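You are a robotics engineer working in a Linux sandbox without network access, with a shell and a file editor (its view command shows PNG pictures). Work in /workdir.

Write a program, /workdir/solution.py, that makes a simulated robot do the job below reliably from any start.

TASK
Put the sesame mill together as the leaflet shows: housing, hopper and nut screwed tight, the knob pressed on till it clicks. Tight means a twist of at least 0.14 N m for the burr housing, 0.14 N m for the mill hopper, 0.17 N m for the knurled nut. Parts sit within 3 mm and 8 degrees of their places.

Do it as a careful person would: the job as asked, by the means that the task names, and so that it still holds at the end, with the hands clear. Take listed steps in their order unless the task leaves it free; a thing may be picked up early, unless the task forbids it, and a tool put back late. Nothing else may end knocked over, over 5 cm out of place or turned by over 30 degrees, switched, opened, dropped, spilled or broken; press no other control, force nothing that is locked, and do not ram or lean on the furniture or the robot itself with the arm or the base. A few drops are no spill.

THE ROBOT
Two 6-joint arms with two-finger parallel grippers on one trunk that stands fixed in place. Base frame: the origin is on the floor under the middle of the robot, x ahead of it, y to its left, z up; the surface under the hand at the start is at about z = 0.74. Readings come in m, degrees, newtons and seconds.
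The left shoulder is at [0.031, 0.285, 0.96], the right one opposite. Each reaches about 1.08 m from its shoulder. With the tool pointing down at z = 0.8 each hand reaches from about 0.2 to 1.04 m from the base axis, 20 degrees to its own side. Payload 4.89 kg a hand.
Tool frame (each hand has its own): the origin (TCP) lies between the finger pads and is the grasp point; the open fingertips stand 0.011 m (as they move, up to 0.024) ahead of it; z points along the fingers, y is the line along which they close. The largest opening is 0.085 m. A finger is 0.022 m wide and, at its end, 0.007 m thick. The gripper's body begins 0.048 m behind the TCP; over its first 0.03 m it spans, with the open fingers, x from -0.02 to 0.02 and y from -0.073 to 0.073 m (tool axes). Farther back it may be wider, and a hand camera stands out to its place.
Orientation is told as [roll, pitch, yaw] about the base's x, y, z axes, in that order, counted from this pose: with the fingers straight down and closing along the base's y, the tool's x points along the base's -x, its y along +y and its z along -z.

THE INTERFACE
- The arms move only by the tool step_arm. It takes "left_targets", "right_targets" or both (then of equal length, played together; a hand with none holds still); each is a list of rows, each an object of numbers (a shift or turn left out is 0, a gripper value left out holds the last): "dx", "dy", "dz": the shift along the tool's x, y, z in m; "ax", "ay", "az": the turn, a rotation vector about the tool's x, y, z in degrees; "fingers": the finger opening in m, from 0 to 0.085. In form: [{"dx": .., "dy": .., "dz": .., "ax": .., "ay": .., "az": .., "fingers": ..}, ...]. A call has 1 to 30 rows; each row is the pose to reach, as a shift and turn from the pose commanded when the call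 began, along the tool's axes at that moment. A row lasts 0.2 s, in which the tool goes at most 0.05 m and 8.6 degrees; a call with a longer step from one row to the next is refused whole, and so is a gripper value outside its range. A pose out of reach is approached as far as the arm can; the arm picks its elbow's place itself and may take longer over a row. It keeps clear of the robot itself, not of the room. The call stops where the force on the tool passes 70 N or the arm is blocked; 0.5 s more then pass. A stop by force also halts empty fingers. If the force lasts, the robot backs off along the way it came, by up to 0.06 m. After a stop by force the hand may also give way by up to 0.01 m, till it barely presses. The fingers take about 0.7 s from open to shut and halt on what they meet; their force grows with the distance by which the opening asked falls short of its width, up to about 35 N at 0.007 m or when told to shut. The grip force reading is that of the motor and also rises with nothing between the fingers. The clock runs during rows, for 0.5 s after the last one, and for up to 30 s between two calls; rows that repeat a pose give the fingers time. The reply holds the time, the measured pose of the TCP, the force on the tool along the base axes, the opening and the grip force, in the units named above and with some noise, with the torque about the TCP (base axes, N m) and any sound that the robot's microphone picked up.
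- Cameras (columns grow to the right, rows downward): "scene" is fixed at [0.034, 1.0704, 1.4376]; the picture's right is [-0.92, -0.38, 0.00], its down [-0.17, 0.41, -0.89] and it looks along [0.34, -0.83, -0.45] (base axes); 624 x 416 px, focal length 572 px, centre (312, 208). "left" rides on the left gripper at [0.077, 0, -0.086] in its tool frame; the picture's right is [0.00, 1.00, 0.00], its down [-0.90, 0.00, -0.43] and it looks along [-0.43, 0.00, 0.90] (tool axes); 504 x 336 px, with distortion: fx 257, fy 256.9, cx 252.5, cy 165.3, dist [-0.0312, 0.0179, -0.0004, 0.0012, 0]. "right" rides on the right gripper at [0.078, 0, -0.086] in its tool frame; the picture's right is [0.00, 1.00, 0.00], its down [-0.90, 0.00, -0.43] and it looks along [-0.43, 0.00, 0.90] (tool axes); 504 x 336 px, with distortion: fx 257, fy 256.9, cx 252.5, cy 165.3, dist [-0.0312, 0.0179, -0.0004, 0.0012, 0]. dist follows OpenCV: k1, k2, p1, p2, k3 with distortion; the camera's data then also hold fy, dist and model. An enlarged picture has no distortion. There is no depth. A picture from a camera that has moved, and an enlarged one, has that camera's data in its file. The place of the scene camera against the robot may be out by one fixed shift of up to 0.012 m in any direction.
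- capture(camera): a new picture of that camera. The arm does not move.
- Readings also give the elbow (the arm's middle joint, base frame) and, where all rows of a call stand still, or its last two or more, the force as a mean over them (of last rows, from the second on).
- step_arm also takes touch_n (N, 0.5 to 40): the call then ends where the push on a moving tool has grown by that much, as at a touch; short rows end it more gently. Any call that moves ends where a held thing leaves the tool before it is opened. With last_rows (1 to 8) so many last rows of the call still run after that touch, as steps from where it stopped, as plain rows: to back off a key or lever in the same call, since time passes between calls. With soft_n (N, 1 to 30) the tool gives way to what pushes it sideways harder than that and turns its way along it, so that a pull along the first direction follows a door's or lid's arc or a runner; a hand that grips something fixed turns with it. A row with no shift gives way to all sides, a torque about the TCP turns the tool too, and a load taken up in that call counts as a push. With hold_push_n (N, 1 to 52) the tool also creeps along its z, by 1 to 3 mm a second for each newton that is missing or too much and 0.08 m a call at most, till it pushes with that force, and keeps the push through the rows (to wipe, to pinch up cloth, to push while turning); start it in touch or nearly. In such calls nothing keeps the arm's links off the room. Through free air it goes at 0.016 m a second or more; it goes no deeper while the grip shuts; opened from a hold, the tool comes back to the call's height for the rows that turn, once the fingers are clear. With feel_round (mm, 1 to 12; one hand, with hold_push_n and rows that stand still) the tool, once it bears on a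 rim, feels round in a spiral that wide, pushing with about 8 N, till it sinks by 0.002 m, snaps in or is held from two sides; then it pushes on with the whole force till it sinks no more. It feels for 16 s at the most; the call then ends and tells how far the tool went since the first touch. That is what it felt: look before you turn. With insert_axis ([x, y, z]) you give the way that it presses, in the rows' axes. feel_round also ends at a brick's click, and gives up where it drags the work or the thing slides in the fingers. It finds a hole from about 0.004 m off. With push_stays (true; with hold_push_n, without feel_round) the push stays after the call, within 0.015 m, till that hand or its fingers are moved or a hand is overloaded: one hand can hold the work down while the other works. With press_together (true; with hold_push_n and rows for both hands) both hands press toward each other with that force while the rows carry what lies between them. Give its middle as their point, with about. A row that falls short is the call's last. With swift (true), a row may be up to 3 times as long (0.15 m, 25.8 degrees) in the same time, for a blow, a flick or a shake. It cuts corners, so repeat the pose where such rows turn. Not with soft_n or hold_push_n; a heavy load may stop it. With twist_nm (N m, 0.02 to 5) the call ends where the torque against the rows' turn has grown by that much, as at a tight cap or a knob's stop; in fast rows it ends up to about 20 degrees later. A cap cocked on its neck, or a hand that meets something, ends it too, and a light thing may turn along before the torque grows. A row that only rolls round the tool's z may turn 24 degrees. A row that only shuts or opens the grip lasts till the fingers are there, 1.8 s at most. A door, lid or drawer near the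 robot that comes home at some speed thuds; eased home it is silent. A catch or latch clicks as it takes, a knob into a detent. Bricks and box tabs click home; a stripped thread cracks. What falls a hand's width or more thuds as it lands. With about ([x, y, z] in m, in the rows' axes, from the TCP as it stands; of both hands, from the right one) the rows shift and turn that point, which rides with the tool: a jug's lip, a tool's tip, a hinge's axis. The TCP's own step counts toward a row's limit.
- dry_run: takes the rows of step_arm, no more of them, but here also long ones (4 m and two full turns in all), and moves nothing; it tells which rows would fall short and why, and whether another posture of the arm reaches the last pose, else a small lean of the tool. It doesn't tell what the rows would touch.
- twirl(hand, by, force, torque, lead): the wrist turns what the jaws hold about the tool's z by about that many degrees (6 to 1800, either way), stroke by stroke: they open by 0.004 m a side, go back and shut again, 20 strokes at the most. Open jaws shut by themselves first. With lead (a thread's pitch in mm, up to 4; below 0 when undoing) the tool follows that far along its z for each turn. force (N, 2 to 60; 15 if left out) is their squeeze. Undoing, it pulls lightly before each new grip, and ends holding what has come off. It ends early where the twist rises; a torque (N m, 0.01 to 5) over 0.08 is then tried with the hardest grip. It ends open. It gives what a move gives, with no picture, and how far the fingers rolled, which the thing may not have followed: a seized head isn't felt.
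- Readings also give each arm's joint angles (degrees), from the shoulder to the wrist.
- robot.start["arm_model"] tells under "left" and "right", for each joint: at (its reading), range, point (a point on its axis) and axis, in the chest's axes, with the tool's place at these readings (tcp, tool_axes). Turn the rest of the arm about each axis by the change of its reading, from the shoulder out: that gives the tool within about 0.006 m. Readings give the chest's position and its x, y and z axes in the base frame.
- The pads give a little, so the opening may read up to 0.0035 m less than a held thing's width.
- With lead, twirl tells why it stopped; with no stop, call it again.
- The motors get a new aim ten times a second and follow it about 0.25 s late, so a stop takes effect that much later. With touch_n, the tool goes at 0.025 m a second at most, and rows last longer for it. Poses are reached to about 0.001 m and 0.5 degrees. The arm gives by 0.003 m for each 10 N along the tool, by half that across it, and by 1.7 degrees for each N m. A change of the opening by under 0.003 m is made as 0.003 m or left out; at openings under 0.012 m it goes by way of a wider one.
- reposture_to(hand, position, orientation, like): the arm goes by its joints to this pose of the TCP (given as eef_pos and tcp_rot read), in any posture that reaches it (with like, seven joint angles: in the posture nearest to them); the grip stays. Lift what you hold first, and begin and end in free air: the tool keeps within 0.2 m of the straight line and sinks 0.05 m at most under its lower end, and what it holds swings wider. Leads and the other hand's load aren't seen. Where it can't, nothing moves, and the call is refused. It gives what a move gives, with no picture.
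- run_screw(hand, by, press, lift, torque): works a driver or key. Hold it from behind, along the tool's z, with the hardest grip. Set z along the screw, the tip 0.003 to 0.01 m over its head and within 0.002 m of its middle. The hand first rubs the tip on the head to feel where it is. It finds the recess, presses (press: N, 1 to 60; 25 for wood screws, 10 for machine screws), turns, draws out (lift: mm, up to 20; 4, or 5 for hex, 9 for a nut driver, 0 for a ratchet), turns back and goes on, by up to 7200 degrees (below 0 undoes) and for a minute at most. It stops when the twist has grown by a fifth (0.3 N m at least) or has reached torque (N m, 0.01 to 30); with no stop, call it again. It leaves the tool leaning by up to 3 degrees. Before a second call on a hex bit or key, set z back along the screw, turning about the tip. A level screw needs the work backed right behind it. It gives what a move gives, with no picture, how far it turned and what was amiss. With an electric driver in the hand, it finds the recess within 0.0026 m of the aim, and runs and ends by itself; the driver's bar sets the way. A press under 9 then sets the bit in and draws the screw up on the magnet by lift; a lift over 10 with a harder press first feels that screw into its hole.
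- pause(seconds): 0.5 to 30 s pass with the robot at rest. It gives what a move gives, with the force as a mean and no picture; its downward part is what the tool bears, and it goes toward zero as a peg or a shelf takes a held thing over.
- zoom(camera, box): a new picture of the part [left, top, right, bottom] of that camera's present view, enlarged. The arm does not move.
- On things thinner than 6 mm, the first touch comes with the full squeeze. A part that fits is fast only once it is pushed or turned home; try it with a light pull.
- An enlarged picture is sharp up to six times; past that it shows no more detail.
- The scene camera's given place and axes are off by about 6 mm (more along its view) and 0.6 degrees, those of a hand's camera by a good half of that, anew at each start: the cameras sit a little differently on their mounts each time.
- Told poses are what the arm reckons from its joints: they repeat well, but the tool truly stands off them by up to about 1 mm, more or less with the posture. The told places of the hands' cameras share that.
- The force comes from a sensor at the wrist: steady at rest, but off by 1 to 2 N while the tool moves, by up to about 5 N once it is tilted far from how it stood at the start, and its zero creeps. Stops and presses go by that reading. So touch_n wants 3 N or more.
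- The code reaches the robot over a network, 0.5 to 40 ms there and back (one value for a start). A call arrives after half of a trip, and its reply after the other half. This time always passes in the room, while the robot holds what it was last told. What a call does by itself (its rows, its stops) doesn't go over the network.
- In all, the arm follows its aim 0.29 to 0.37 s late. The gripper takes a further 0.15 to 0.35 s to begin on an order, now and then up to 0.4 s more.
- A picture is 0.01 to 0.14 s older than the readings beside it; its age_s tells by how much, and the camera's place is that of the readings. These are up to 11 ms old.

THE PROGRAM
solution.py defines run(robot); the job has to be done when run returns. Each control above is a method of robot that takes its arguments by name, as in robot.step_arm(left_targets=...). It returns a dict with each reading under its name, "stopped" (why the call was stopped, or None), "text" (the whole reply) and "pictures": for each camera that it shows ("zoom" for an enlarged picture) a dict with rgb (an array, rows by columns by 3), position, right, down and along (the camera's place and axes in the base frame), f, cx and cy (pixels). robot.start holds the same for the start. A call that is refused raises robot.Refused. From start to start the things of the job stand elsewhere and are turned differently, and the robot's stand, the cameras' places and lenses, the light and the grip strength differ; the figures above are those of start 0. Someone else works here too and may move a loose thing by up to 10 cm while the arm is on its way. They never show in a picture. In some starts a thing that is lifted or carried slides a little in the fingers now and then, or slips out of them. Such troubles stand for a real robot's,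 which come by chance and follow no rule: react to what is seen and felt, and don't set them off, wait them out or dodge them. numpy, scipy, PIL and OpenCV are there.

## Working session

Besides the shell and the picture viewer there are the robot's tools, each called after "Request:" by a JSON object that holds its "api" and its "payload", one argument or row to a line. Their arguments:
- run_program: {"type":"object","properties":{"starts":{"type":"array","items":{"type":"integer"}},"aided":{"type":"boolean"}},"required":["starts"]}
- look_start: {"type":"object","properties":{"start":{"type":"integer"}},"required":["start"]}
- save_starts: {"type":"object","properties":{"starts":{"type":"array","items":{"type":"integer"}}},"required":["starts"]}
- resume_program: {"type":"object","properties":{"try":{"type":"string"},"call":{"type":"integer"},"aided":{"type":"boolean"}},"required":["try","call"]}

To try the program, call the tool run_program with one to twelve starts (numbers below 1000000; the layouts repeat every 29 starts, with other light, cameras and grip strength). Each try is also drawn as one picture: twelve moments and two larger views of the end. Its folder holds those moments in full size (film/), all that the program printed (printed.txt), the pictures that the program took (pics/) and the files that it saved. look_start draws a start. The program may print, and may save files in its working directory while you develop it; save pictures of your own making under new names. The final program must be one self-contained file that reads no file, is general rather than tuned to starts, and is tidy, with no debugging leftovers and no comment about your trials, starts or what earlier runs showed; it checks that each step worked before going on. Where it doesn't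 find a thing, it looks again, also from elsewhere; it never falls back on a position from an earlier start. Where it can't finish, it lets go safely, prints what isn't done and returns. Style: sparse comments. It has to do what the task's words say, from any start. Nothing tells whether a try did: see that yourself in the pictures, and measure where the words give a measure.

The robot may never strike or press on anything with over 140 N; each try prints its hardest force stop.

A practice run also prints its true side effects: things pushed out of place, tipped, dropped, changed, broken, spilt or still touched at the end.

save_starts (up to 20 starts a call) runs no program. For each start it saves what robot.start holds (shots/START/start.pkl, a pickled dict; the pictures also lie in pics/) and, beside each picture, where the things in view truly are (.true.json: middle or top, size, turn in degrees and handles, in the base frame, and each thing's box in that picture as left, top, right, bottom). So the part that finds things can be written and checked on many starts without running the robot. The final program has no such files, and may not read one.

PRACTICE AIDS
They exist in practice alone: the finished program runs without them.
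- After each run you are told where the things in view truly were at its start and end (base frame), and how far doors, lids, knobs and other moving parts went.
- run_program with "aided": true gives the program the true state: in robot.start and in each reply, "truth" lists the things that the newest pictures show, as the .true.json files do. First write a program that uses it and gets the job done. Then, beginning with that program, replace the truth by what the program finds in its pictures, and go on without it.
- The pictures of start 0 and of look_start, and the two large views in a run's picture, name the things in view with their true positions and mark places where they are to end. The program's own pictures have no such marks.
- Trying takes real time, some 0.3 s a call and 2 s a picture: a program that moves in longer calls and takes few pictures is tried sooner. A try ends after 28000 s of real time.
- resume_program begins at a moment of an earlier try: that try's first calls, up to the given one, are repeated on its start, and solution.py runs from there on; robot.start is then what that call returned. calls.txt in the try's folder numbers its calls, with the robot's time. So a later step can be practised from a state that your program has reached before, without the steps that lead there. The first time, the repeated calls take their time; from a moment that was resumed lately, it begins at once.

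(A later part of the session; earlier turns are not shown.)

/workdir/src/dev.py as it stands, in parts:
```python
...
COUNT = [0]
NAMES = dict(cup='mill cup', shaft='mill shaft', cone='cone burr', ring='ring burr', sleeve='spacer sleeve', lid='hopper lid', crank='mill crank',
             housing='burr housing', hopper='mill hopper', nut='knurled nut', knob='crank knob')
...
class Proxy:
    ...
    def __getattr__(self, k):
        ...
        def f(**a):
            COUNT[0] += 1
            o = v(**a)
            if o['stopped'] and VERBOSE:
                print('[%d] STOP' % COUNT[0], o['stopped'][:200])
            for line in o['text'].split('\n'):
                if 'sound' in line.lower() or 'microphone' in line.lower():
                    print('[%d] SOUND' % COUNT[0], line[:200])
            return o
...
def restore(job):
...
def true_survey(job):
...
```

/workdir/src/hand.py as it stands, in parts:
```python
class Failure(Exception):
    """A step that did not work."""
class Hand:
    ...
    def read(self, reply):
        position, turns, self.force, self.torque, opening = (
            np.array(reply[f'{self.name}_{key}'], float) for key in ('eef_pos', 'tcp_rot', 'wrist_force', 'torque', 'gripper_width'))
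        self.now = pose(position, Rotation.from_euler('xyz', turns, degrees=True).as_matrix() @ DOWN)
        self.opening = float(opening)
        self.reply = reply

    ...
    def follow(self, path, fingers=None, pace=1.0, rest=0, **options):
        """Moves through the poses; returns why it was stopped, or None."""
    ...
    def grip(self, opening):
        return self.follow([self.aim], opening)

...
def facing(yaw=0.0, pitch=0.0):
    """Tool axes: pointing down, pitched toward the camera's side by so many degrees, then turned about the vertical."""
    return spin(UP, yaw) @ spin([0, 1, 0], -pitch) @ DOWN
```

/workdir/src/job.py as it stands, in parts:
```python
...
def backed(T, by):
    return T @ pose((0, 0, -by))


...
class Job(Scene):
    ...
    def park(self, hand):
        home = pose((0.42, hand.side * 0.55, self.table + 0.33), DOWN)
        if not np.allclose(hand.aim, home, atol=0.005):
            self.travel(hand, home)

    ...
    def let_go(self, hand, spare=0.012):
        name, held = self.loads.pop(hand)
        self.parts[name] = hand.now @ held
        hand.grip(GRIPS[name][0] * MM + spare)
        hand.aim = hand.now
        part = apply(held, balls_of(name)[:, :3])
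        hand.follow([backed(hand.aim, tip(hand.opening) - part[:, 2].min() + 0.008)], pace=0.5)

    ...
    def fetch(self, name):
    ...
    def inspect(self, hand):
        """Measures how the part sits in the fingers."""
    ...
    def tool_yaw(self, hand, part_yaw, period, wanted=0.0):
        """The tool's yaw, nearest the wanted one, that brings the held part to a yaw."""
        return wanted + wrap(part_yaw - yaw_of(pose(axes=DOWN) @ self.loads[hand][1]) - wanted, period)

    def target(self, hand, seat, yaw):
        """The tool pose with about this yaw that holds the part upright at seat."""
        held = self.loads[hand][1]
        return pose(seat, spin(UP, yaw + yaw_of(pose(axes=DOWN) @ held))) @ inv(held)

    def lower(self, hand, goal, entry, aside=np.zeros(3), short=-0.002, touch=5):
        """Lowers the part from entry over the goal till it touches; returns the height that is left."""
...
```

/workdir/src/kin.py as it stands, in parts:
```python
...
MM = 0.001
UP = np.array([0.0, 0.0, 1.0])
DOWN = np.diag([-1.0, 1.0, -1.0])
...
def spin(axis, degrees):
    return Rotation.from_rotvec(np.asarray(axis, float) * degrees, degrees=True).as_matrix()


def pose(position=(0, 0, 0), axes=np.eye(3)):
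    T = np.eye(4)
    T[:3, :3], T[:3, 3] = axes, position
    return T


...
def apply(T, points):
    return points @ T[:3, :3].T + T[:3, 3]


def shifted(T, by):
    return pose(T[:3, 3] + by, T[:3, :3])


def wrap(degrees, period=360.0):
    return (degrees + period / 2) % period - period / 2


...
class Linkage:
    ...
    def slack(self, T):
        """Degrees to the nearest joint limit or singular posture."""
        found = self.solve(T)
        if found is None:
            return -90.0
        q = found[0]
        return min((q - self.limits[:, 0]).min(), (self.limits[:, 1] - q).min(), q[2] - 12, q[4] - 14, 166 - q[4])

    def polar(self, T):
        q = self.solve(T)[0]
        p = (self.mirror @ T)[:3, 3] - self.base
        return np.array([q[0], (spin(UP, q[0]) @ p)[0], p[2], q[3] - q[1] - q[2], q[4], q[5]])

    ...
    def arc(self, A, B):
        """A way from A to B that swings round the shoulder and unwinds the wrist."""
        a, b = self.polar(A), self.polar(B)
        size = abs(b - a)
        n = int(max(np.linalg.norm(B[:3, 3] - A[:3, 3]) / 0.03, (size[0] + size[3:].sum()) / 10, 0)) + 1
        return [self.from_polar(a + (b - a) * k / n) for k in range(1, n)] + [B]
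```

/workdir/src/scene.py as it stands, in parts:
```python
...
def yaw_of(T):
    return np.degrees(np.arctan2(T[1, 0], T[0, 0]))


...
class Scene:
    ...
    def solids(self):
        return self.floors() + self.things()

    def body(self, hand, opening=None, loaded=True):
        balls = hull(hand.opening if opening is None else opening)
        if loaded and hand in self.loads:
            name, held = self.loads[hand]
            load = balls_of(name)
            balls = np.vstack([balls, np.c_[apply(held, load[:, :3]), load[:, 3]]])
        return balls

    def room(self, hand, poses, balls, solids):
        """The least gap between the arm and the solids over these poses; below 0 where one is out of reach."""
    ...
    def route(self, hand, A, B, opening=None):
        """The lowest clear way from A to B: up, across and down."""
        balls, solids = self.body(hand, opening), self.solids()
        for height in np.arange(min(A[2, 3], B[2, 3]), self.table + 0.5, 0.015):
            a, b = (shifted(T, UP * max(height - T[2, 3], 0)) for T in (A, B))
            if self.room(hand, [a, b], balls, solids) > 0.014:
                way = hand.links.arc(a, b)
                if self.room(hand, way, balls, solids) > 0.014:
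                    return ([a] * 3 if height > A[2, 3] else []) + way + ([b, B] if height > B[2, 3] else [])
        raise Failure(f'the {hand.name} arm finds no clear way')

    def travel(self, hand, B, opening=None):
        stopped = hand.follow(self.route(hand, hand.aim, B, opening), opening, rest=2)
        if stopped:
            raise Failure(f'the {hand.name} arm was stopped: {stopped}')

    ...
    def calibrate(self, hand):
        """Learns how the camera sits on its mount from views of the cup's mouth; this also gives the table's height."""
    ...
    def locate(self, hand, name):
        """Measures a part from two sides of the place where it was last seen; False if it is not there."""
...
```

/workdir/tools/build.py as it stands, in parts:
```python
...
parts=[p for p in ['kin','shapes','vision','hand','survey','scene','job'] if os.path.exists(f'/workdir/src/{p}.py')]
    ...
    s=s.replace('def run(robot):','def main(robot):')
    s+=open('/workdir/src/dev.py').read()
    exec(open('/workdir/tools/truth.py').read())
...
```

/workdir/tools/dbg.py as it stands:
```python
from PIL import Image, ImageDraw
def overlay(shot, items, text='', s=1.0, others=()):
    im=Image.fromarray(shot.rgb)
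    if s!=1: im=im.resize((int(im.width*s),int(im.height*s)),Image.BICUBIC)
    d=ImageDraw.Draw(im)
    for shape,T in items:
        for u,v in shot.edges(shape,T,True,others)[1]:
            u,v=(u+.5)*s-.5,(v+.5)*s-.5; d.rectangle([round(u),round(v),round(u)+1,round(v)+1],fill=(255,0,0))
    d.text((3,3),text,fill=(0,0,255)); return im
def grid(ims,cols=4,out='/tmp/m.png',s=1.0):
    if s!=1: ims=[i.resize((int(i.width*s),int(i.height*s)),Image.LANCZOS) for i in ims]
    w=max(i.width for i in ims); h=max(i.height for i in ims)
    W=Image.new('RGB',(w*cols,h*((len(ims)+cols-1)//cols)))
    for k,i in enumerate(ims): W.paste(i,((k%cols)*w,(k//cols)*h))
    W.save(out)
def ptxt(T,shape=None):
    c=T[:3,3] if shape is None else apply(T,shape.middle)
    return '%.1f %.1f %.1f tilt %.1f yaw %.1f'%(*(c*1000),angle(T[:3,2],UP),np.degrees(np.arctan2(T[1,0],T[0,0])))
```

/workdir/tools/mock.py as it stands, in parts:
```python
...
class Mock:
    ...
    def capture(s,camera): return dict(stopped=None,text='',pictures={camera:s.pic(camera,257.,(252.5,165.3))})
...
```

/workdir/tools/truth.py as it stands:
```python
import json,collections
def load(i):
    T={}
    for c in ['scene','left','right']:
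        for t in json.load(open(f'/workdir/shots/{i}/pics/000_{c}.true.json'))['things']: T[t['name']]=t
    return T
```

Request:
{"api": "resume_program", "payload": {
  "try": "014_start18",
  "call": 307,
  "aided": true
}}

```text
start 18: the program ran to its end; ended at 809 s after 188 calls; force stops 0; side effects: sm crank is still touched; sm nut is still touched; picture: runs/022_start18/film.png
truly, at the start (base frame, m): mill cup middle [0.623, -0.077, 0.763], turned 54.0 degrees; mill shaft middle [0.64, 0.159, 0.803], turned -94.0 degrees; cone burr middle [0.607, 0.293, 0.762], turned -23.0 degrees; ring burr middle [0.748, 0.255, 0.752], turned 77.0 degrees; spacer sleeve middle [0.501, 0.447, 0.762], turned -14.0 degrees; hopper lid middle [0.498, -0.432, 0.757], turned 4.0 degrees; mill crank middle [0.664, -0.311, 0.768], turned -94.0 degrees; burr housing middle [0.462, 0.237, 0.764], turned 163.0 degrees; mill hopper middle [0.68, -0.442, 0.774], turned 82.0 degrees; knurled nut middle [0.571, -0.325, 0.757], turned -170.0 degrees; crank knob middle [0.676, -0.206, 0.752], turned -54.0 degrees; crank board middle [0.571, -0.343, 0.749], turned -94.0 degrees; burr board middle [0.556, 0.246, 0.752], turned -94.0 degrees; mill leaflet middle [0.855, -0.01, 0.873], turned -91.0 degrees
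truly, at the end (base frame, m): mill cup middle [0.624, -0.074, 0.763], turned 56.0 degrees; cone burr middle [0.624, -0.074, 0.806], turned -57.0 degrees; ring burr middle [0.625, -0.074, 0.804], turned -13.0 degrees; spacer sleeve middle [0.623, -0.074, 0.841], turned -29.0 degrees; hopper lid middle [0.623, -0.074, 0.852], turned 27.0 degrees; mill crank middle [0.624, -0.042, 0.872], turned 88.0 degrees; burr housing middle [0.624, -0.074, 0.793], turned -12.0 degrees; mill hopper middle [0.624, -0.074, 0.826], turned -96.0 degrees; knurled nut middle [0.623, -0.073, 0.883], turned 6.0 degrees; crank knob middle [0.676, -0.206, 0.752], turned -54.0 degrees; mill leaflet middle [0.855, -0.01, 0.873], turned -91.0 degrees; burr board middle [0.556, 0.246, 0.752], turned -94.0 degrees; crank board middle [0.571, -0.343, 0.749], turned -94.0 degrees
centre [ 0.62579291 -0.07435067  0.88128162] dir 90.5208193543325
[311] side 0  
n-79/890/1 s-90/833/1 c91/869/9
[314] side 90  
90 0.03 0.3 908.2 n-170/890/2 s-97/833/2 c92/871/5
[319] snapshot s0
[321] side 250  
250 0.0 0.3 907.3 n33/889/2 s-105/833/2 c92/873/2
[326] snapshot s1
[328] side 410  
410 0.02 0.2 907.4 n-127/889/2 s-107/833/2 c93/873/2
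[333] snapshot s2
[335] side 571  
571 0.02 0.9 906.7 n73/888/2 s-107/833/2 c93/873/2
[340] snapshot s3
[342] side 731  
731 0.01 0.1 905.8 n-88/888/2 s-107/833/2 c93/873/2
[347] snapshot s4
[349] side 891  
891 0.01 0.9 906.0 n112/887/2 s-107/833/2 c93/873/2
[354] snapshot s5
[356] side 1051  
1051 0.02 0.8 904.6 n-48/887/2 s-107/833/2 c93/873/2
[361] snapshot s6
[363] side 1211  
1211 0.03 1.8 905.7 n151/887/2 s-106/833/2 c94/873/2
[368] snapshot s7
[370] side 1371  
1371 0.01 0.4 905.2 n-10/886/2 s-106/833/2 c93/873/2
[375] snapshot s8
[377] side 1531  
1531 0.01 0.1 903.8 n-170/886/2 s-106/833/2 c94/873/2
[382] snapshot s9
[384] side 1691  
1691 -0.01 0.1 903.6 n31/885/2 s-106/833/2 c94/873/2
[389] snapshot s10
1701 0.01 | 1711 -0.02 | 1721 0.03 | 1731 0.03 | 1741 0.01 | 1751 0.02 | 1761 0.01 | 1771 0.02 | 1781 -0.01 | 1791 0.03 | 1801 0.01 | 1811 0.02 | 1821 0.04 | 1831 0.02 | 1841 0.02 | 1851 0.04 | [406] side 1851  
n-129/885/1 s-108/833/1 c93/873/1
[411] snapshot s11
1861 0.0 | 1871 0.01 | 1881 0.01 | 1891 0.01 | 1901 0.0 | 1911 0.01 | 1921 0.01 | 1931 0.03 | 1941 0.02 | 1951 0.01 | 1961 0.02 | 1971 0.01 | 1981 0.02 | 1991 0.01 | 2001 0.03 | 2011 0.01 | [428] side 2011  
n72/884/1 s-109/833/1 c93/873/1
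[433] snapshot s12
2021 0.01 | 2031 0.01 | 2041 0.02 | 2051 0.01 | 2061 0.01 | 2071 0.02 | 2081 0.0 | 2091 0.0 | 2101 0.01 | 2111 0.01 | 2121 0.02 | 2131 0.01 | 2141 -0.01 | 2151 0.03 | 2161 0.01 | 2171 0.01 | [450] side 2171  
n-87/884/2 s-108/833/2 c94/873/2
[455] snapshot s13
2181 0.01 | 2191 0.04 | 2201 0.03 | 2211 0.04 | 2221 0.04 | 2231 0.06 | 2241 0.05 | 2251 0.05 | 2261 0.07 | 2271 0.05 | 2281 0.07 | 2291 0.07 | 2301 0.1 | 2311 0.07 | 2321 0.11 | 2331 0.11 | [472] side 2331  
n113/883/2 s-112/833/2 c93/873/2
[477] snapshot s14
2341 0.08 | 2351 0.08 | 2361 0.09 | 2371 0.15 | 2381 0.13 | 2391 0.11 | 2401 0.09 | 2411 0.12 | 2421 0.12 | 2431 0.25 | 2441 0.34 | 2451 0.25 | 2461 0.23 | 2471 0.31 | 2481 0.14 | 2491 0.13 | [494] side 2491  
n6/883/1 s-118/833/1 c88/872/1
```

```bash
cd /workdir && cat tools/showlog.py; python tools/showlog.py runs/022_start18 -k '^side (0|250|1051|1691|2011|2171|2331|2491)' -c 3 -s 1 -n; python - <<'E'
import pickle
L=pickle.load(open('/workdir/runs/022_start18/log.pkl','rb'))
print([(l[1],l[2]) for l in L], L[0][3][0]['rgb'].shape)
E
```

```text
import sys,pickle
src=''.join(open(f'/workdir/src/{p}.py').read() for p in ['kin','shapes','vision'])
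exec(src); exec(open('/workdir/tools/dbg.py').read())
def mk(d):
    s=Shot.__new__(Shot); s.__dict__.update(d); s.cache={}; return s
def loadlog(run):
    import glob
    f=glob.glob(f'/workdir/runs/{run}*/log.pkl')[0] if not run.startswith('/') else run
    return [(n,tag,name,[mk(d) for d in shots],T,text) for n,tag,name,shots,T,text in pickle.load(open(f,'rb'))]
if __name__=='__main__':
    import argparse,re
    a=argparse.ArgumentParser(); a.add_argument('run',nargs='+'); a.add_argument('-k',default=''); a.add_argument('-c',type=int,default=3); a.add_argument('-s',type=float,default=1); a.add_argument('-n',action='store_true')
    a=a.parse_args(); ims=[]
    for run in a.run:
      for n,tag,name,shots,T,text in loadlog(run):
        lab=f'{n} {tag} {name}'
        if re.search(a.k,lab):
            for s in shots: ims.append(overlay(s,[(SHAPES[name],T)] if name in SHAPES and T is not None and not a.n else [],run[-7:]+' '+lab+' '+text[:12]))
    print(len(ims)); grid(ims,a.c,s=a.s)
[('side', '0'), ('side', '90'), ('side', '250'), ('side', '410'), ('side', '571'), ('side', '731'), ('side', '891'), ('side', '1051'), ('side', '1211'), ('side', '1371'), ('side', '1531'), ('side', '1691'), ('side', '1851'), ('side', '2011'), ('side', '2171'), ('side', '2331'), ('side', '2491')] (332, 504, 3)Traceback (most recent call last):
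  File "/workdir/tools/showlog.py", line 15, in <module>
    for n,tag,name,shots,T,text in loadlog(run):
                                   ~~~~~~~^^^^^
  File "/workdir/tools/showlog.py", line 8, in loadlog
    f=glob.glob(f'/workdir/runs/{run}*/log.pkl')[0] if not run.startswith('/') else run
      ~~~~~~~~~~~~~~~~~~~~~~~~~~~~~~~~~~~~~~~~~~^^^
IndexError: list index out of range
```

```bash
cd /workdir && python tools/showlog.py 022 -k 'side (0|250|1051|1691|2011|2171|2331|2491)$' -c 3 -s 1 -n
```

```text
8
```

View /tmp/m.png

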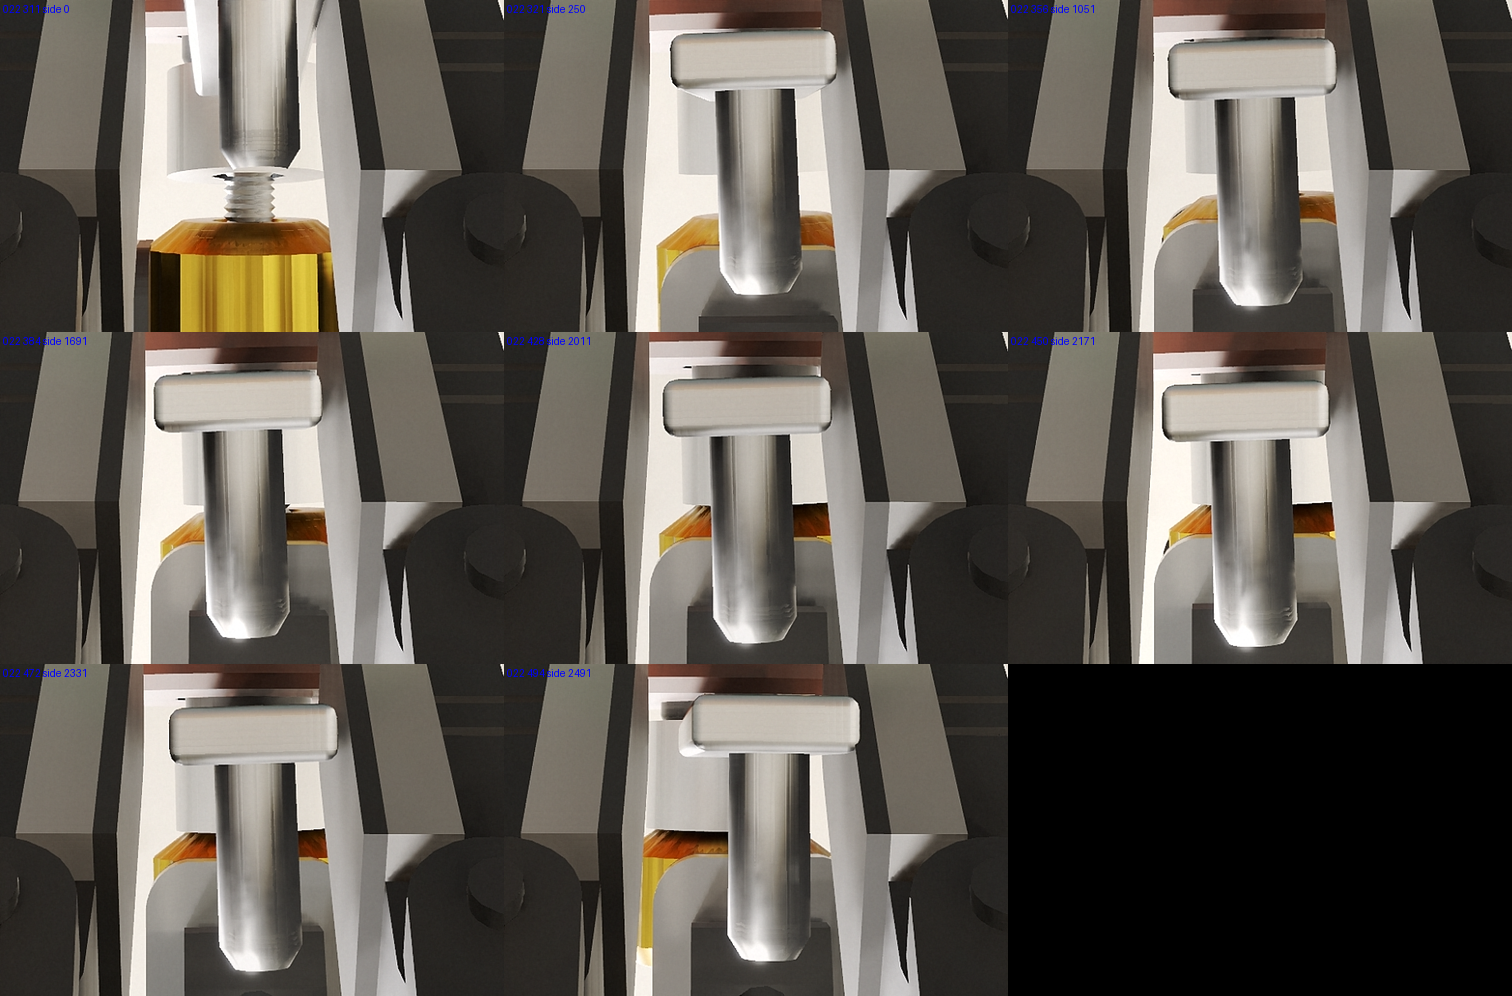

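```bash
cd /workdir
cat > exp/e10.py <<'E'
def main(robot):
    job = Job(robot)
    restore(job)
    L, R = job.hands
    direction = yaw_of(job.parts['crank'])
    hold = backed(pose(apply(job.parts['crank'], np.array([0.057, 0, 0.0])), facing(direction - 180, 52)), 0.014)
    job.travel(L, backed(hold, 0.05), 0.04)
    L.follow([hold], touch_n=4)
    L.grip(0.016)
    centre = (R.now @ job.loads[R][1])[:3, 3]

    def truth():
        t = {t['name']: t for t in robot.capture(camera='left')['truth']}
        return ' '.join('%s%.0f/%.0f%s/%s' % (k[0], t[NAMES[k]]['yaw'], t[NAMES[k]]['centre'][2] * 1000, [round(z * 1000) for z in t[NAMES[k]]['foot_top_z']], t[NAMES[k]]['tilt']) for k in ('nut', 'shaft', 'crank') if NAMES[k] in t)

    def pull(tag):
        print(tag, truth(), R.force)
        A = R.aim
        R.follow([shifted(A, UP * 0.0025)], rest=2)
        print('   pulled', truth(), R.force)
        R.follow([A], rest=1)
    total = 0
    z0 = R.now[2, 3]
    for sweeps in ((15, 25, 50), (80, 80), (80, 80), (160,)):
        for sweep in sweeps:
            R.follow([R.aim @ pose((0, 0, sweep / 360 * MM), spin(UP, sweep))], rest=1)
            total += sweep
            pull(total)
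        R.grip(0.034)
        R.aim = R.now
        here = pose((*centre[:2], z0 - total / 360 * MM), facing(0))
        R.follow([here])
        R.follow([here @ pose(axes=spin(UP, -80)), here @ pose(axes=spin(UP, -160))], rest=1)
        R.grip(0)
E
python tools/build.py --exp exp/e10.py --state runs/014_start18/state_nut_on.pkl
```

```text
(no output)
```

Request:
{"api": "resume_program", "payload": {
  "try": "014_start18",
  "call": 307,
  "aided": true
}}

```text
start 18: the program ran to its end; ended at 563 s after 59 calls; force stops 0; side effects: sm crank is still touched; sm nut is still touched; picture: runs/023_start18/film.png
truly, at the start (base frame, m): mill cup middle [0.623, -0.077, 0.763], turned 54.0 degrees; mill shaft middle [0.64, 0.159, 0.803], turned -94.0 degrees; cone burr middle [0.607, 0.293, 0.762], turned -23.0 degrees; ring burr middle [0.748, 0.255, 0.752], turned 77.0 degrees; spacer sleeve middle [0.501, 0.447, 0.762], turned -14.0 degrees; hopper lid middle [0.498, -0.432, 0.757], turned 4.0 degrees; mill crank middle [0.664, -0.311, 0.768], turned -94.0 degrees; burr housing middle [0.462, 0.237, 0.764], turned 163.0 degrees; mill hopper middle [0.68, -0.442, 0.774], turned 82.0 degrees; knurled nut middle [0.571, -0.325, 0.757], turned -170.0 degrees; crank knob middle [0.676, -0.206, 0.752], turned -54.0 degrees; crank board middle [0.571, -0.343, 0.749], turned -94.0 degrees; burr board middle [0.556, 0.246, 0.752], turned -94.0 degrees; mill leaflet middle [0.855, -0.01, 0.873], turned -91.0 degrees
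truly, at the end (base frame, m): mill cup middle [0.624, -0.074, 0.763], turned 56.0 degrees; cone burr middle [0.624, -0.074, 0.806], turned -48.0 degrees; ring burr middle [0.624, -0.074, 0.804], turned -12.0 degrees; spacer sleeve middle [0.624, -0.075, 0.841], turned -12.0 degrees; hopper lid middle [0.624, -0.074, 0.852], turned 4.0 degrees; mill crank middle [0.624, -0.043, 0.873], turned 89.0 degrees; burr housing middle [0.624, -0.074, 0.793], turned -12.0 degrees; mill hopper middle [0.624, -0.074, 0.825], turned -96.0 degrees; knurled nut middle [0.623, -0.074, 0.888], turned 73.0 degrees; crank knob middle [0.676, -0.206, 0.752], turned -54.0 degrees; mill leaflet middle [0.855, -0.01, 0.873], turned -91.0 degrees; burr board middle [0.556, 0.246, 0.752], turned -94.0 degrees; crank board middle [0.571, -0.343, 0.749], turned -94.0 degrees
15 n-94/890[881, 898]/2 s-92/833[779, 887]/2 c91/869[854, 884]/8 [-0.8  0.9  0.4]
   pulled n-94/892[883, 900]/2 s-92/835[781, 889]/2 c91/871[856, 886]/8 [-0.5  0.6 -1.7]
40 n-119/890[881, 898]/2 c91/870[857, 884]/6 [-0.1 -0.1  0.2]
   pulled n-119/892[883, 901]/2 c91/872[859, 886]/6 [-0.8  1.  -1.5]
90 n-170/890[881, 898]/2 c91/871[860, 883]/3 [ 0.3  0.7 -0.1]
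   pulled n-170/892[883, 900]/2 c91/873[862, 885]/3 [ 0.2  0.6 -1.9]
170 n111/889[881, 898]/2 c92/872[861, 883]/2 [0.8 0.4 0.3]
   pulled n111/891[883, 900]/2 c91/874[863, 885]/2 [ 0.   0.5 -1.9]
250 n32/889[881, 898]/1 c91/872[862, 883]/2 [-0.6 -1.6  0.7]
   pulled n32/891[882, 900]/1 c91/874[864, 884]/1 [-0.3 -0.1 -2. ]
330 n-47/889[880, 898]/2 c92/872[861, 883]/2 [ 0.6 -0.6  0.7]
   pulled n-47/891[882, 900]/2 c91/874[863, 885]/2 [ 0.9 -0.5 -2.6]
410 n-127/889[880, 897]/2 c92/873[862, 883]/2 [-1.7 -1.7  0.2]
   pulled n-127/890[881, 899]/2 c92/874[864, 884]/2 [-1.9 -1.4 -2.6]
570 n73/888[880, 897]/2 c92/873[863, 883]/2 [-1.8 -0.5  1. ]
   pulled n73/890[881, 899]/2 c92/875[865, 884]/2 [-1.5  0.1 -1.5]
```

```bash
cd /workdir
python - <<'E'
import re
s=open('/workdir/src/dev.py').read()
s=s.replace("if 'sound' in line.lower() or 'microphone' in line.lower():","if 'heard' in line.lower():")
open('/workdir/src/dev.py','w').write(s)
E
cat > exp/e11.py <<'E'
def main(robot):
    job = Job(robot)
    true_survey(job)
    L, R = job.hands
    Job.hand_for = lambda self, name: R

    def truth():
        t = {t['name']: t for t in robot.capture(camera='left')['truth']}
        return ' '.join('%s%.0f/%.0f%s/%s' % (k[0], t[NAMES[k]]['yaw'], t[NAMES[k]]['centre'][2] * 1000, [round(z * 1000) for z in t[NAMES[k]]['foot_top_z']], t[NAMES[k]]['tilt']) for k in ('nut', 'shaft') if NAMES[k] in t)
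    job.park(L)
    job.calibrate(R)
    job.locate(R, 'shaft')
    S = job.parts['shaft']
    job.fetch('cone')
    job.inspect(R)
    yaw = job.tool_yaw(R, yaw_of(S), 60, 0)
    job.lower(R, job.target(R, apply(S, UP * 0.1075) - UP * 0.085, yaw), 0.085, short=0.0)
    job.let_go(R)
    job.parts.pop('cone')
    R.follow([backed(R.aim, 0.07)])
    job.fetch('nut')
    job.locate(R, 'shaft')
    S = job.parts['shaft']
    job.inspect(R)
    top = apply(S, UP * 0.1075)
    job.lower(R, job.target(R, top - UP * 0.0102, 90), 0.011)
    yaw = 90 + wrap(yaw_of(S) + 90 - 90, 60)
    hold = backed(pose(apply(S, UP * 0.04), facing(yaw - 180, 52)), 0.016)
    L.follow(L.links.arc(L.aim, backed(hold, 0.12)), 0.04, rest=1)
    L.follow([hold], touch_n=4)
    L.grip(0)
    print('[%d] holder' % COUNT[0], L.opening, truth())
    centre = top.copy()
    total = 0
    done = False
    z0 = R.now[2, 3]
    for stroke in range(20):
        y0 = yaw_of(R.now @ pose(axes=DOWN))
        sweep = (y0 - 0 + 20) % 360 - 20
        if total < 1900:
            R.follow([R.aim @ pose((0, 0, sweep / 360 * MM), spin(UP, sweep))], rest=1)
            total += sweep
            print('%.0f' % total, R.torque[2], R.force[2], truth())
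        else:
            for k in range(int(round(sweep / 5))):
                R.follow([R.aim @ pose((0, 0, 5 / 360 * MM), spin(UP, 5))], rest=1)
                total += 5
                print('%.0f' % total, R.torque[2], truth() if R.torque[2] > 0.08 else '', end=' | ')
                done += R.torque[2] > 0.3
                if done > 3:
                    break
            print('[%d]' % COUNT[0], truth())
            if done:
                break
        R.grip(0.034)
        R.aim = R.now
        here = pose((*centre[:2], z0 - total / 360 * MM), facing(0))
        R.follow([here])
        R.follow([here @ pose(axes=spin(UP, -80)), here @ pose(axes=spin(UP, -160))], rest=1)
        R.grip(0)
    for k in range(14):
        R.follow([R.aim @ pose(axes=spin(UP, -5))], rest=1)
        print('back', R.torque[2], truth()[:12], end=' | ')
E
python tools/build.py --exp exp/e11.py
```

```text
(no output)
```

Request:
{"api": "run_program", "payload": {
  "starts": [18],
  "aided": true
}}

```text
start 18: the program ran to its end; ended at 52 s after 35 calls; force stops 0; side effects: sm cone is still touched; picture: runs/024_start18/film.png
truly, at the start (base frame, m): mill cup middle [0.623, -0.077, 0.763], turned 54.0 degrees; mill shaft middle [0.64, 0.159, 0.803], turned -94.0 degrees; cone burr middle [0.607, 0.293, 0.762], turned -23.0 degrees; ring burr middle [0.748, 0.255, 0.752], turned 77.0 degrees; spacer sleeve middle [0.501, 0.447, 0.762], turned -14.0 degrees; hopper lid middle [0.498, -0.432, 0.757], turned 4.0 degrees; mill crank middle [0.664, -0.311, 0.768], turned -94.0 degrees; burr housing middle [0.462, 0.237, 0.764], turned 163.0 degrees; mill hopper middle [0.68, -0.442, 0.774], turned 82.0 degrees; knurled nut middle [0.571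, -0.325, 0.757], turned -170.0 degrees; crank knob middle [0.676, -0.206, 0.752], turned -54.0 degrees; crank board middle [0.571, -0.343, 0.749], turned -94.0 degrees; burr board middle [0.556, 0.246, 0.752], turned -94.0 degrees; mill leaflet middle [0.855, -0.01, 0.873], turned -91.0 degrees
truly, at the end (base frame, m): mill cup middle [0.623, -0.077, 0.763], turned 54.0 degrees; mill shaft middle [0.64, 0.159, 0.803], turned -94.0 degrees; cone burr middle [0.607, 0.293, 0.787], turned -23.0 degrees; ring burr middle [0.748, 0.255, 0.752], turned 77.0 degrees; spacer sleeve middle [0.501, 0.447, 0.762], turned -14.0 degrees; hopper lid middle [0.498, -0.432, 0.757], turned 4.0 degrees; mill crank middle [0.664, -0.311, 0.768], turned -94.0 degrees; burr housing middle [0.462, 0.237, 0.764], turned 163.0 degrees; mill hopper middle [0.68, -0.442, 0.774], turned 82.0 degrees; knurled nut middle [0.571, -0.325, 0.757], turned -170.0 degrees; crank knob middle [0.676, -0.206, 0.752], turned -54.0 degrees; burr board middle [0.556, 0.246, 0.752], turned -94.0 degrees; mill leaflet middle [0.855, -0.01, 0.873], turned -91.0 degrees
calibrate right 7 [ -1.27   1.01  -1.32   1.94  -0.15  -3.36 622.89 -77.48 786.21] 0.13
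[20] locate shaft (640.0 159.1 749.7 t0.0>69 y26.3) match 0.69 free (640.0 159.0 749.7 t0.1>61 y-0.0)
[24] locate cone (606.7 292.8 749.3 t0.0>-15 y-22.8) match 0.50 free (605.9 293.1 749.6 t1.7>-33 y0.0)
[33] gripped cone 0.0181 merit 19.5 (606.2 292.6 787.5 t0.1>52 y6.8)
[35] held cone (607.0 292.6 772.8 t2.6>2 y-22.9) match 0.50 (0.6 0.2 -38.2 t0.1>-135 y-29.6) -> (1.0 0.1 -40.0 t2.5>-7 y-29.6)
Traceback (most recent call last):
  File "solution.py", line 1099, in run
    main(Proxy(robot))
    ~~~~^^^^^^^^^^^^^^
  File "solution.py", line 1126, in main
    job.lower(R, job.target(R, apply(S, UP * 0.1075) - UP * 0.085, yaw), 0.085, short=0.0)
    ~~~~~~~~~^^^^^^^^^^^^^^^^^^^^^^^^^^^^^^^^^^^^^^^^^^^^^^^^^^^^^^^^^^^^^^^^^^^^^^^^^^^^^
  File "solution.py", line 883, in lower
    self.travel(hand, above)
    ~~~~~~~~~~~^^^^^^^^^^^^^
  File "solution.py", line 620, in travel
    stopped = hand.follow(self.route(hand, hand.aim, B, opening), opening, rest=2)
                          ~~~~~~~~~~^^^^^^^^^^^^^^^^^^^^^^^^^^^^
  File "solution.py", line 617, in route
    raise Failure(f'the {hand.name} arm finds no clear way')
<run_path>.Failure: the right arm finds no clear way
```

```bash
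cd /workdir && cat tools/mock.py | head -80; python - <<'E'
import sys; sys.path.insert(0,'/workdir')
import pickle, solution as S, numpy as np
class R: start=pickle.load(open('/workdir/shots/18/start.pkl','rb'))
exec(open('/workdir/tools/truth.py').read())
R.start['truth']=list(load(18).values())
job=S.Job(R); S.true_survey(job); L,Rr=job.hands
job.parts.pop('cone')
for z in (0.81,0.9,0.95,1.0,1.1):
  for p in ((0.607,0.293),(0.64,0.159)):
    T=S.pose((*p,z),S.facing(0))
    print(z,p,Rr.links.slack(T),job.room(Rr,[T],job.body(Rr,0.018),job.solids()))
E
```

```text
"""kinematic mock with a crude renderer: catches crashes before real runs"""
import sys, pickle, os, numpy as np
G={}
exec(compile(open('/workdir/solution.py').read(),'solution.py','exec'),G)
globals().update({k:v for k,v in G.items() if not k.startswith('__')})
exec(open('/workdir/tools/truth.py').read())
class Mock:
    class Refused(Exception): pass
    def __init__(s,i):
        s.start=pickle.load(open(f'/workdir/shots/{i}/start.pkl','rb')); s.truth=load(i); s.start['truth']=list(s.truth.values())
        s.T={h:pose(s.start[h+'_eef_pos'],Rotation.from_euler('xyz',s.start[h+'_tcp_rot'],degrees=True).as_matrix()@DOWN) for h in('left','right')}
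        s.m={h:inv(s.T[h])@pose(s.start['pictures'][h]['position'],camera_axes(s.start['pictures'][h])) for h in s.T}
        s.w={h:0.085 for h in s.T}; s.n=0; s.rows=0; s.pics=0
        s.parts={}
        for k,n in NAMES.items():
            if n in s.truth:
                t=s.truth[n]; R=spin(UP,t['yaw']) if t['tilt']<45 else posture(t['tilt'],t['yaw'])
                s.parts[k]=pose(t['centre'],R)@pose(-SHAPES[k].middle-([0.032,0,0.003] if k=='crank' else np.zeros(3)))
        s.held={}
    def reply(s):
        o=dict(stopped=None,text='',pictures={},t=0)
        for h,T in s.T.items():
            o.update({h+'_eef_pos':T[:3,3].tolist(),h+'_tcp_rot':Rotation.from_matrix(T[:3,:3]@DOWN).as_euler('xyz',degrees=True).tolist(),h+'_wrist_force':[0,0,0],h+'_torque':[0,0,0],h+'_gripper_width':s.w[h],h+'_finger_force':0,h+'_mean force':[0,0,0]})
        return o
    def step_arm(s,**k):
        s.n+=1
        for h in s.T:
            rows=k.get(h+'_targets')
            if not rows: continue
            assert len(rows)<=30; s.rows+=len(rows)
            A=s.T[h]; P=A
            for r in rows:
                B=A@pose([r.get(x,0) for x in('dx','dy','dz')],spin([r.get(x,0) for x in('ax','ay','az')],1))
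                t=turn_of(P[:3,:3].T@B[:3,:3])
                assert np.linalg.norm(B[:3,3]-P[:3,3])<=0.05 and np.linalg.norm(t)<=(24 if np.hypot(*t[:2])<1e-2 else 8.6),(r,t)
                P=B
                if 'fingers' in r:
                    s.w[h]=r['fingers']
                    near=[n for n,T in s.parts.items() if n in GRIPS and np.linalg.norm(apply(inv(B),apply(T,UP*GRIPS[n][1]*MM))-[0,0,0.02])<0.015 and s.w[h]<GRIPS[n][0]*MM]
                    if h in s.held and s.w[h]>GRIPS[s.held[h][0]][0]*MM: del s.held[h]
                    elif h not in s.held and near: s.held[h]=(near[-1],inv(B)@s.parts[near[-1]])
                    if h in s.held: s.w[h]=GRIPS[s.held[h][0]][0]*MM
                if h in s.held: s.parts[s.held[h][0]]=B@s.held[h][1]
            s.T[h]=P
        o=s.reply()
        if 'twist_nm' in k:
            s.tw=getattr(s,'tw',0)+1
            if s.tw%3==0: o['stopped']='the torque grew by the amount asked'
        return o
    def pause(s,**k): return s.reply()
    def twirl(s,**k): return s.reply()
    def pic(s,h,f,c):
        s.pics+=1
        C=s.T[h]@s.m[h]; p=dict(position=C[:3,3],right=C[:3,0],down=C[:3,1],along=C[:3,2],f=f,cx=c[0],cy=c[1],rgb=np.zeros((332,504,3),np.uint8))
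        sh=Shot(p,C,s.T[h],s.w[h]); im=np.full((332,504,3),60,np.uint8)
        a=np.linspace(0,2*np.pi,73); quads=[]
        for j,(n,T) in enumerate(s.parts.items()):
            u=sh.project(apply(T,SHAPES[n].middle))
            if np.abs(u-[252,166]).max()>900: continue
            sec=SHAPES[n].section
            for (r0,z0),(r1,z1) in zip(sec,np.roll(sec,-1,0)):
                P0=apply(T,np.c_[r0*np.cos(a),r0*np.sin(a),z0+0*a]); P1=apply(T,np.c_[r1*np.cos(a),r1*np.sin(a),z1+0*a])
                Q=np.stack([P0[:-1],P0[1:],P1[1:],P1[:-1]],1); N=np.c_[(z1-z0)*np.cos(a[1:]),(z1-z0)*np.sin(a[1:]),(r0-r1)+0*a[1:]]@T[:3,:3].T; N=unit(N)
                for q,nn in zip(Q,N):
                    if nn@(sh.eye-q.mean(0))>0: quads.append((-np.linalg.norm(q.mean(0)-sh.eye),sh.project(q),140+60*nn[2]+int(z0*900)%50))
        for d,q,c in sorted(quads,key=lambda t:t[0]): cv2.fillConvexPoly(im,np.int32(np.clip(q,-9000,9000)*16),(c,c,c),cv2.LINE_8,4)
        p['rgb']=im; return p
    def capture(s,camera): return dict(stopped=None,text='',pictures={camera:s.pic(camera,257.,(252.5,165.3))})
    def zoom(s,camera,box):
        k=504/(box[2]-box[0]); assert box[0]>=0 and box[1]>=0 and box[2]<=504 and box[3]<=336,box
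        return dict(stopped=None,text='',pictures={'zoom':s.pic(camera,257.*k,((252.5-box[0])*k,(165.3-box[1])*k))})
if __name__=='__main__':
    os.makedirs('/tmp/mock',exist_ok=True); os.chdir('/tmp/mock')
    for i in sys.argv[1:]:
        m=Mock(int(i)); G['COUNT'][0]=0; G['run'](m); print('calls',m.n,'rows',m.rows,'pics',m.pics)
0.81 (0.607, 0.293) 15.34486231876436 0.037050000000000034
0.81 (0.64, 0.159) 46.10005834112207 0.0023410422244856035
0.9 (0.607, 0.293) 3.778211840613059 0.09667428315917533
0.9 (0.64, 0.159) 40.95076377403451 0.02012929256530985
0.95 (0.607, 0.293) -90.0 -1.0
0.95 (0.64, 0.159) 36.34406318423115 0.06953551911922298
1.0 (0.607, 0.293) -90.0 -1.0
1.0 (0.64, 0.159) 30.11358824418142 0.11943696420781895
1.1 (0.607, 0.293) -90.0 -1.0
1.1 (0.64, 0.159) 7.753298846068365 0.21937453913154975
```

```bash
cd /workdir && python - <<'E'
s=open('src/scene.py').read()
old=s[s.index("        for height in np.arange(min(A[2, 3], B[2, 3])"):s.index("        raise Failure(f'the {hand.name} arm finds no clear way')")]
new='''        for height in np.arange(min(A[2, 3], B[2, 3]), self.table + 0.5, 0.015):
            a, b = hand.links.raised(A, height), hand.links.raised(B, height)
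            if self.room(hand, [a, b], balls, solids) > 0.014:
                way = [hand.links.raised(T, height) for T in hand.links.arc(a, b)]
                if self.room(hand, way, balls, solids) > 0.014:
                    return [a] * 3 * (a is not A) + way + [b, B] * (b is not B)
'''
s=s.replace(old,new); open('src/scene.py','w').write(s)
s=open('src/kin.py').read()
s=s.replace('''    def polar(self, T):''','''    def raised(self, T, height):
        """The pose lifted to that height, or as near to it as the arm reaches."""
        lifted = (shifted(T, UP * lift) for lift in np.arange(height - T[2, 3], 1e-4, -0.01))
        return next((P for P in lifted if self.slack(P) > 4), T)

    def polar(self, T):''')
open('src/kin.py','w').write(s)
E
python tools/build.py --exp exp/e11.py
```

```text
(no output)
```

Request:
{"api": "run_program", "payload": {
  "starts": [18],
  "aided": true
}}

```text
start 18: the program ran to its end; ended at 559 s after 436 calls; force stops 0; side effects: sm shaft is still touched; sm cone is still touched; picture: runs/025_start18/film.png
truly, at the start (base frame, m): mill cup middle [0.623, -0.077, 0.763], turned 54.0 degrees; mill shaft middle [0.64, 0.159, 0.803], turned -94.0 degrees; cone burr middle [0.607, 0.293, 0.762], turned -23.0 degrees; ring burr middle [0.748, 0.255, 0.752], turned 77.0 degrees; spacer sleeve middle [0.501, 0.447, 0.762], turned -14.0 degrees; hopper lid middle [0.498, -0.432, 0.757], turned 4.0 degrees; mill crank middle [0.664, -0.311, 0.768], turned -94.0 degrees; burr housing middle [0.462, 0.237, 0.764], turned 163.0 degrees; mill hopper middle [0.68, -0.442, 0.774], turned 82.0 degrees; knurled nut middle [0.571, -0.325, 0.757], turned -170.0 degrees; crank knob middle [0.676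, -0.206, 0.752], turned -54.0 degrees; crank board middle [0.571, -0.343, 0.749], turned -94.0 degrees; burr board middle [0.556, 0.246, 0.752], turned -94.0 degrees; mill leaflet middle [0.855, -0.01, 0.873], turned -91.0 degrees
truly, at the end (base frame, m): mill cup middle [0.623, -0.077, 0.763], turned 54.0 degrees; mill shaft middle [0.636, 0.162, 0.803], turned 44.0 degrees; cone burr middle [0.637, 0.161, 0.776], turned -34.0 degrees; ring burr middle [0.748, 0.255, 0.752], turned 77.0 degrees; spacer sleeve middle [0.501, 0.447, 0.762], turned -14.0 degrees; hopper lid middle [0.498, -0.432, 0.757], turned 4.0 degrees; mill crank middle [0.664, -0.311, 0.768], turned -94.0 degrees; burr housing middle [0.46, 0.238, 0.764], turned 163.0 degrees; mill hopper middle [0.68, -0.442, 0.774], turned 82.0 degrees; knurled nut middle [0.634, 0.017, 0.748], turned 92.0 degrees; crank knob middle [0.676, -0.206, 0.752], turned -54.0 degrees; burr board middle [0.554, 0.247, 0.752], turned -94.0 degrees; mill leaflet middle [0.855, -0.01, 0.873], turned -91.0 degrees
0.03  | 2405 0.03  | 2410 0.04  | 2415 0.03  | 2420 0.03  | 2425 0.03  | 2430 0.02  | 2435 0.01  | 2440 0.04  | 2445 0.04  | 2450 0.04  | 2455 0.02  | 2460 0.02  | 2465 0.03  | 2470 0.04  | 2475 0.03  | 2480 0.03  | 2485 0.04  | 2490 0.03  | [255] n92/748[740, 756]/0 s179/803[749, 857]/2
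2495 0.05  | 2500 0.01  | 2505 0.01  | 2510 0.05  | 2515 0.04  | 2520 0.02  | 2525 0.04  | 2530 0.02  | 2535 0.01  | 2540 0.04  | 2545 0.02  | 2550 0.03  | 2555 0.02  | 2560 0.04  | 2565 0.03  | 2570 0.06  | 2575 0.03  | 2580 0.03  | 2585 0.05  | 2590 0.01  | 2595 0.03  | 2600 0.03  | 2605 0.02  | 2610 0.02  | 2615 0.03  | 2620 0.0  | 2625 0.0  | 2630 -0.01  | 2635 -0.03  | 2640 0.0  | 2645 -0.04  | 2650 -0.04  | [292] n92/748[740, 756]/0 s165/803[749, 857]/2
2655 -0.02  | 2660 -0.01  | 2665 -0.01  | 2670 0.02  | 2675 0.01  | 2680 0.0  | 2685 0.02  | 2690 0.03  | 2695 0.0  | 2700 0.02  | 2705 0.04  | 2710 0.03  | 2715 0.04  | 2720 0.04  | 2725 0.0  | 2730 0.04  | 2735 0.05  | 2740 0.02  | 2745 0.03  | 2750 0.04  | 2755 0.03  | 2760 0.05  | 2765 0.05  | 2770 0.05  | 2775 0.03  | 2780 0.03  | 2785 0.02  | 2790 0.02  | 2795 0.02  | 2800 0.02  | 2805 0.01  | 2810 0.0  | [329] n92/748[740, 756]/0 s115/803[749, 857]/2
2815 0.0  | 2820 -0.06  | 2825 -0.03  | 2830 0.0  | 2835 -0.02  | 2840 0.0  | 2845 0.0  | 2850 0.01  | 2855 0.01  | 2860 0.01  | 2865 0.01  | 2870 0.05  | 2875 0.04  | 2880 0.02  | 2885 0.02  | 2890 0.05  | 2895 0.03  | 2900 0.01  | 2905 0.04  | 2910 0.04  | 2915 0.0  | 2920 0.07  | 2925 0.02  | 2930 0.03  | 2935 0.02  | 2940 0.02  | 2945 0.03  | 2950 0.04  | 2955 0.06  | 2960 0.06  | 2965 0.02  | 2970 0.02  | [366] n92/748[740, 756]/0 s58/803[749, 857]/2
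2975 0.01  | 2980 0.02  | 2985 0.03  | 2990 0.04  | 2995 0.01  | 3000 0.04  | 3005 0.02  | 3010 0.04  | 3015 0.01  | 3020 0.03  | 3025 0.04  | 3030 0.06  | 3035 0.01  | 3040 0.02  | 3045 0.01  | 3050 0.0  | 3055 -0.01  | 3060 0.02  | 3065 0.0  | 3070 0.0  | 3075 -0.01  | 3080 -0.04  | 3085 -0.04  | 3090 -0.05  | 3095 -0.03  | 3100 -0.03  | 3105 0.0  | 3110 0.0  | 3115 -0.01  | 3120 -0.01  | 3125 0.01  | 3130 0.02  | [403] n92/748[740, 756]/0 s9/803[749, 857]/2
back 0.0 n92/748[740, | back -0.01 n92/748[740, | back -0.01 n92/748[740, | back 0.0 n92/748[740, | back -0.02 n92/748[740, | back -0.02 n92/748[740, | back -0.05 n92/748[740, | back -0.03 n92/748[740, | back -0.04 n92/748[740, | back -0.05 n92/748[740, | back -0.06 n92/748[740, | back -0.04 n92/748[740, | back -0.06 n92/748[740, | back -0.06 n92/748[740, |
```

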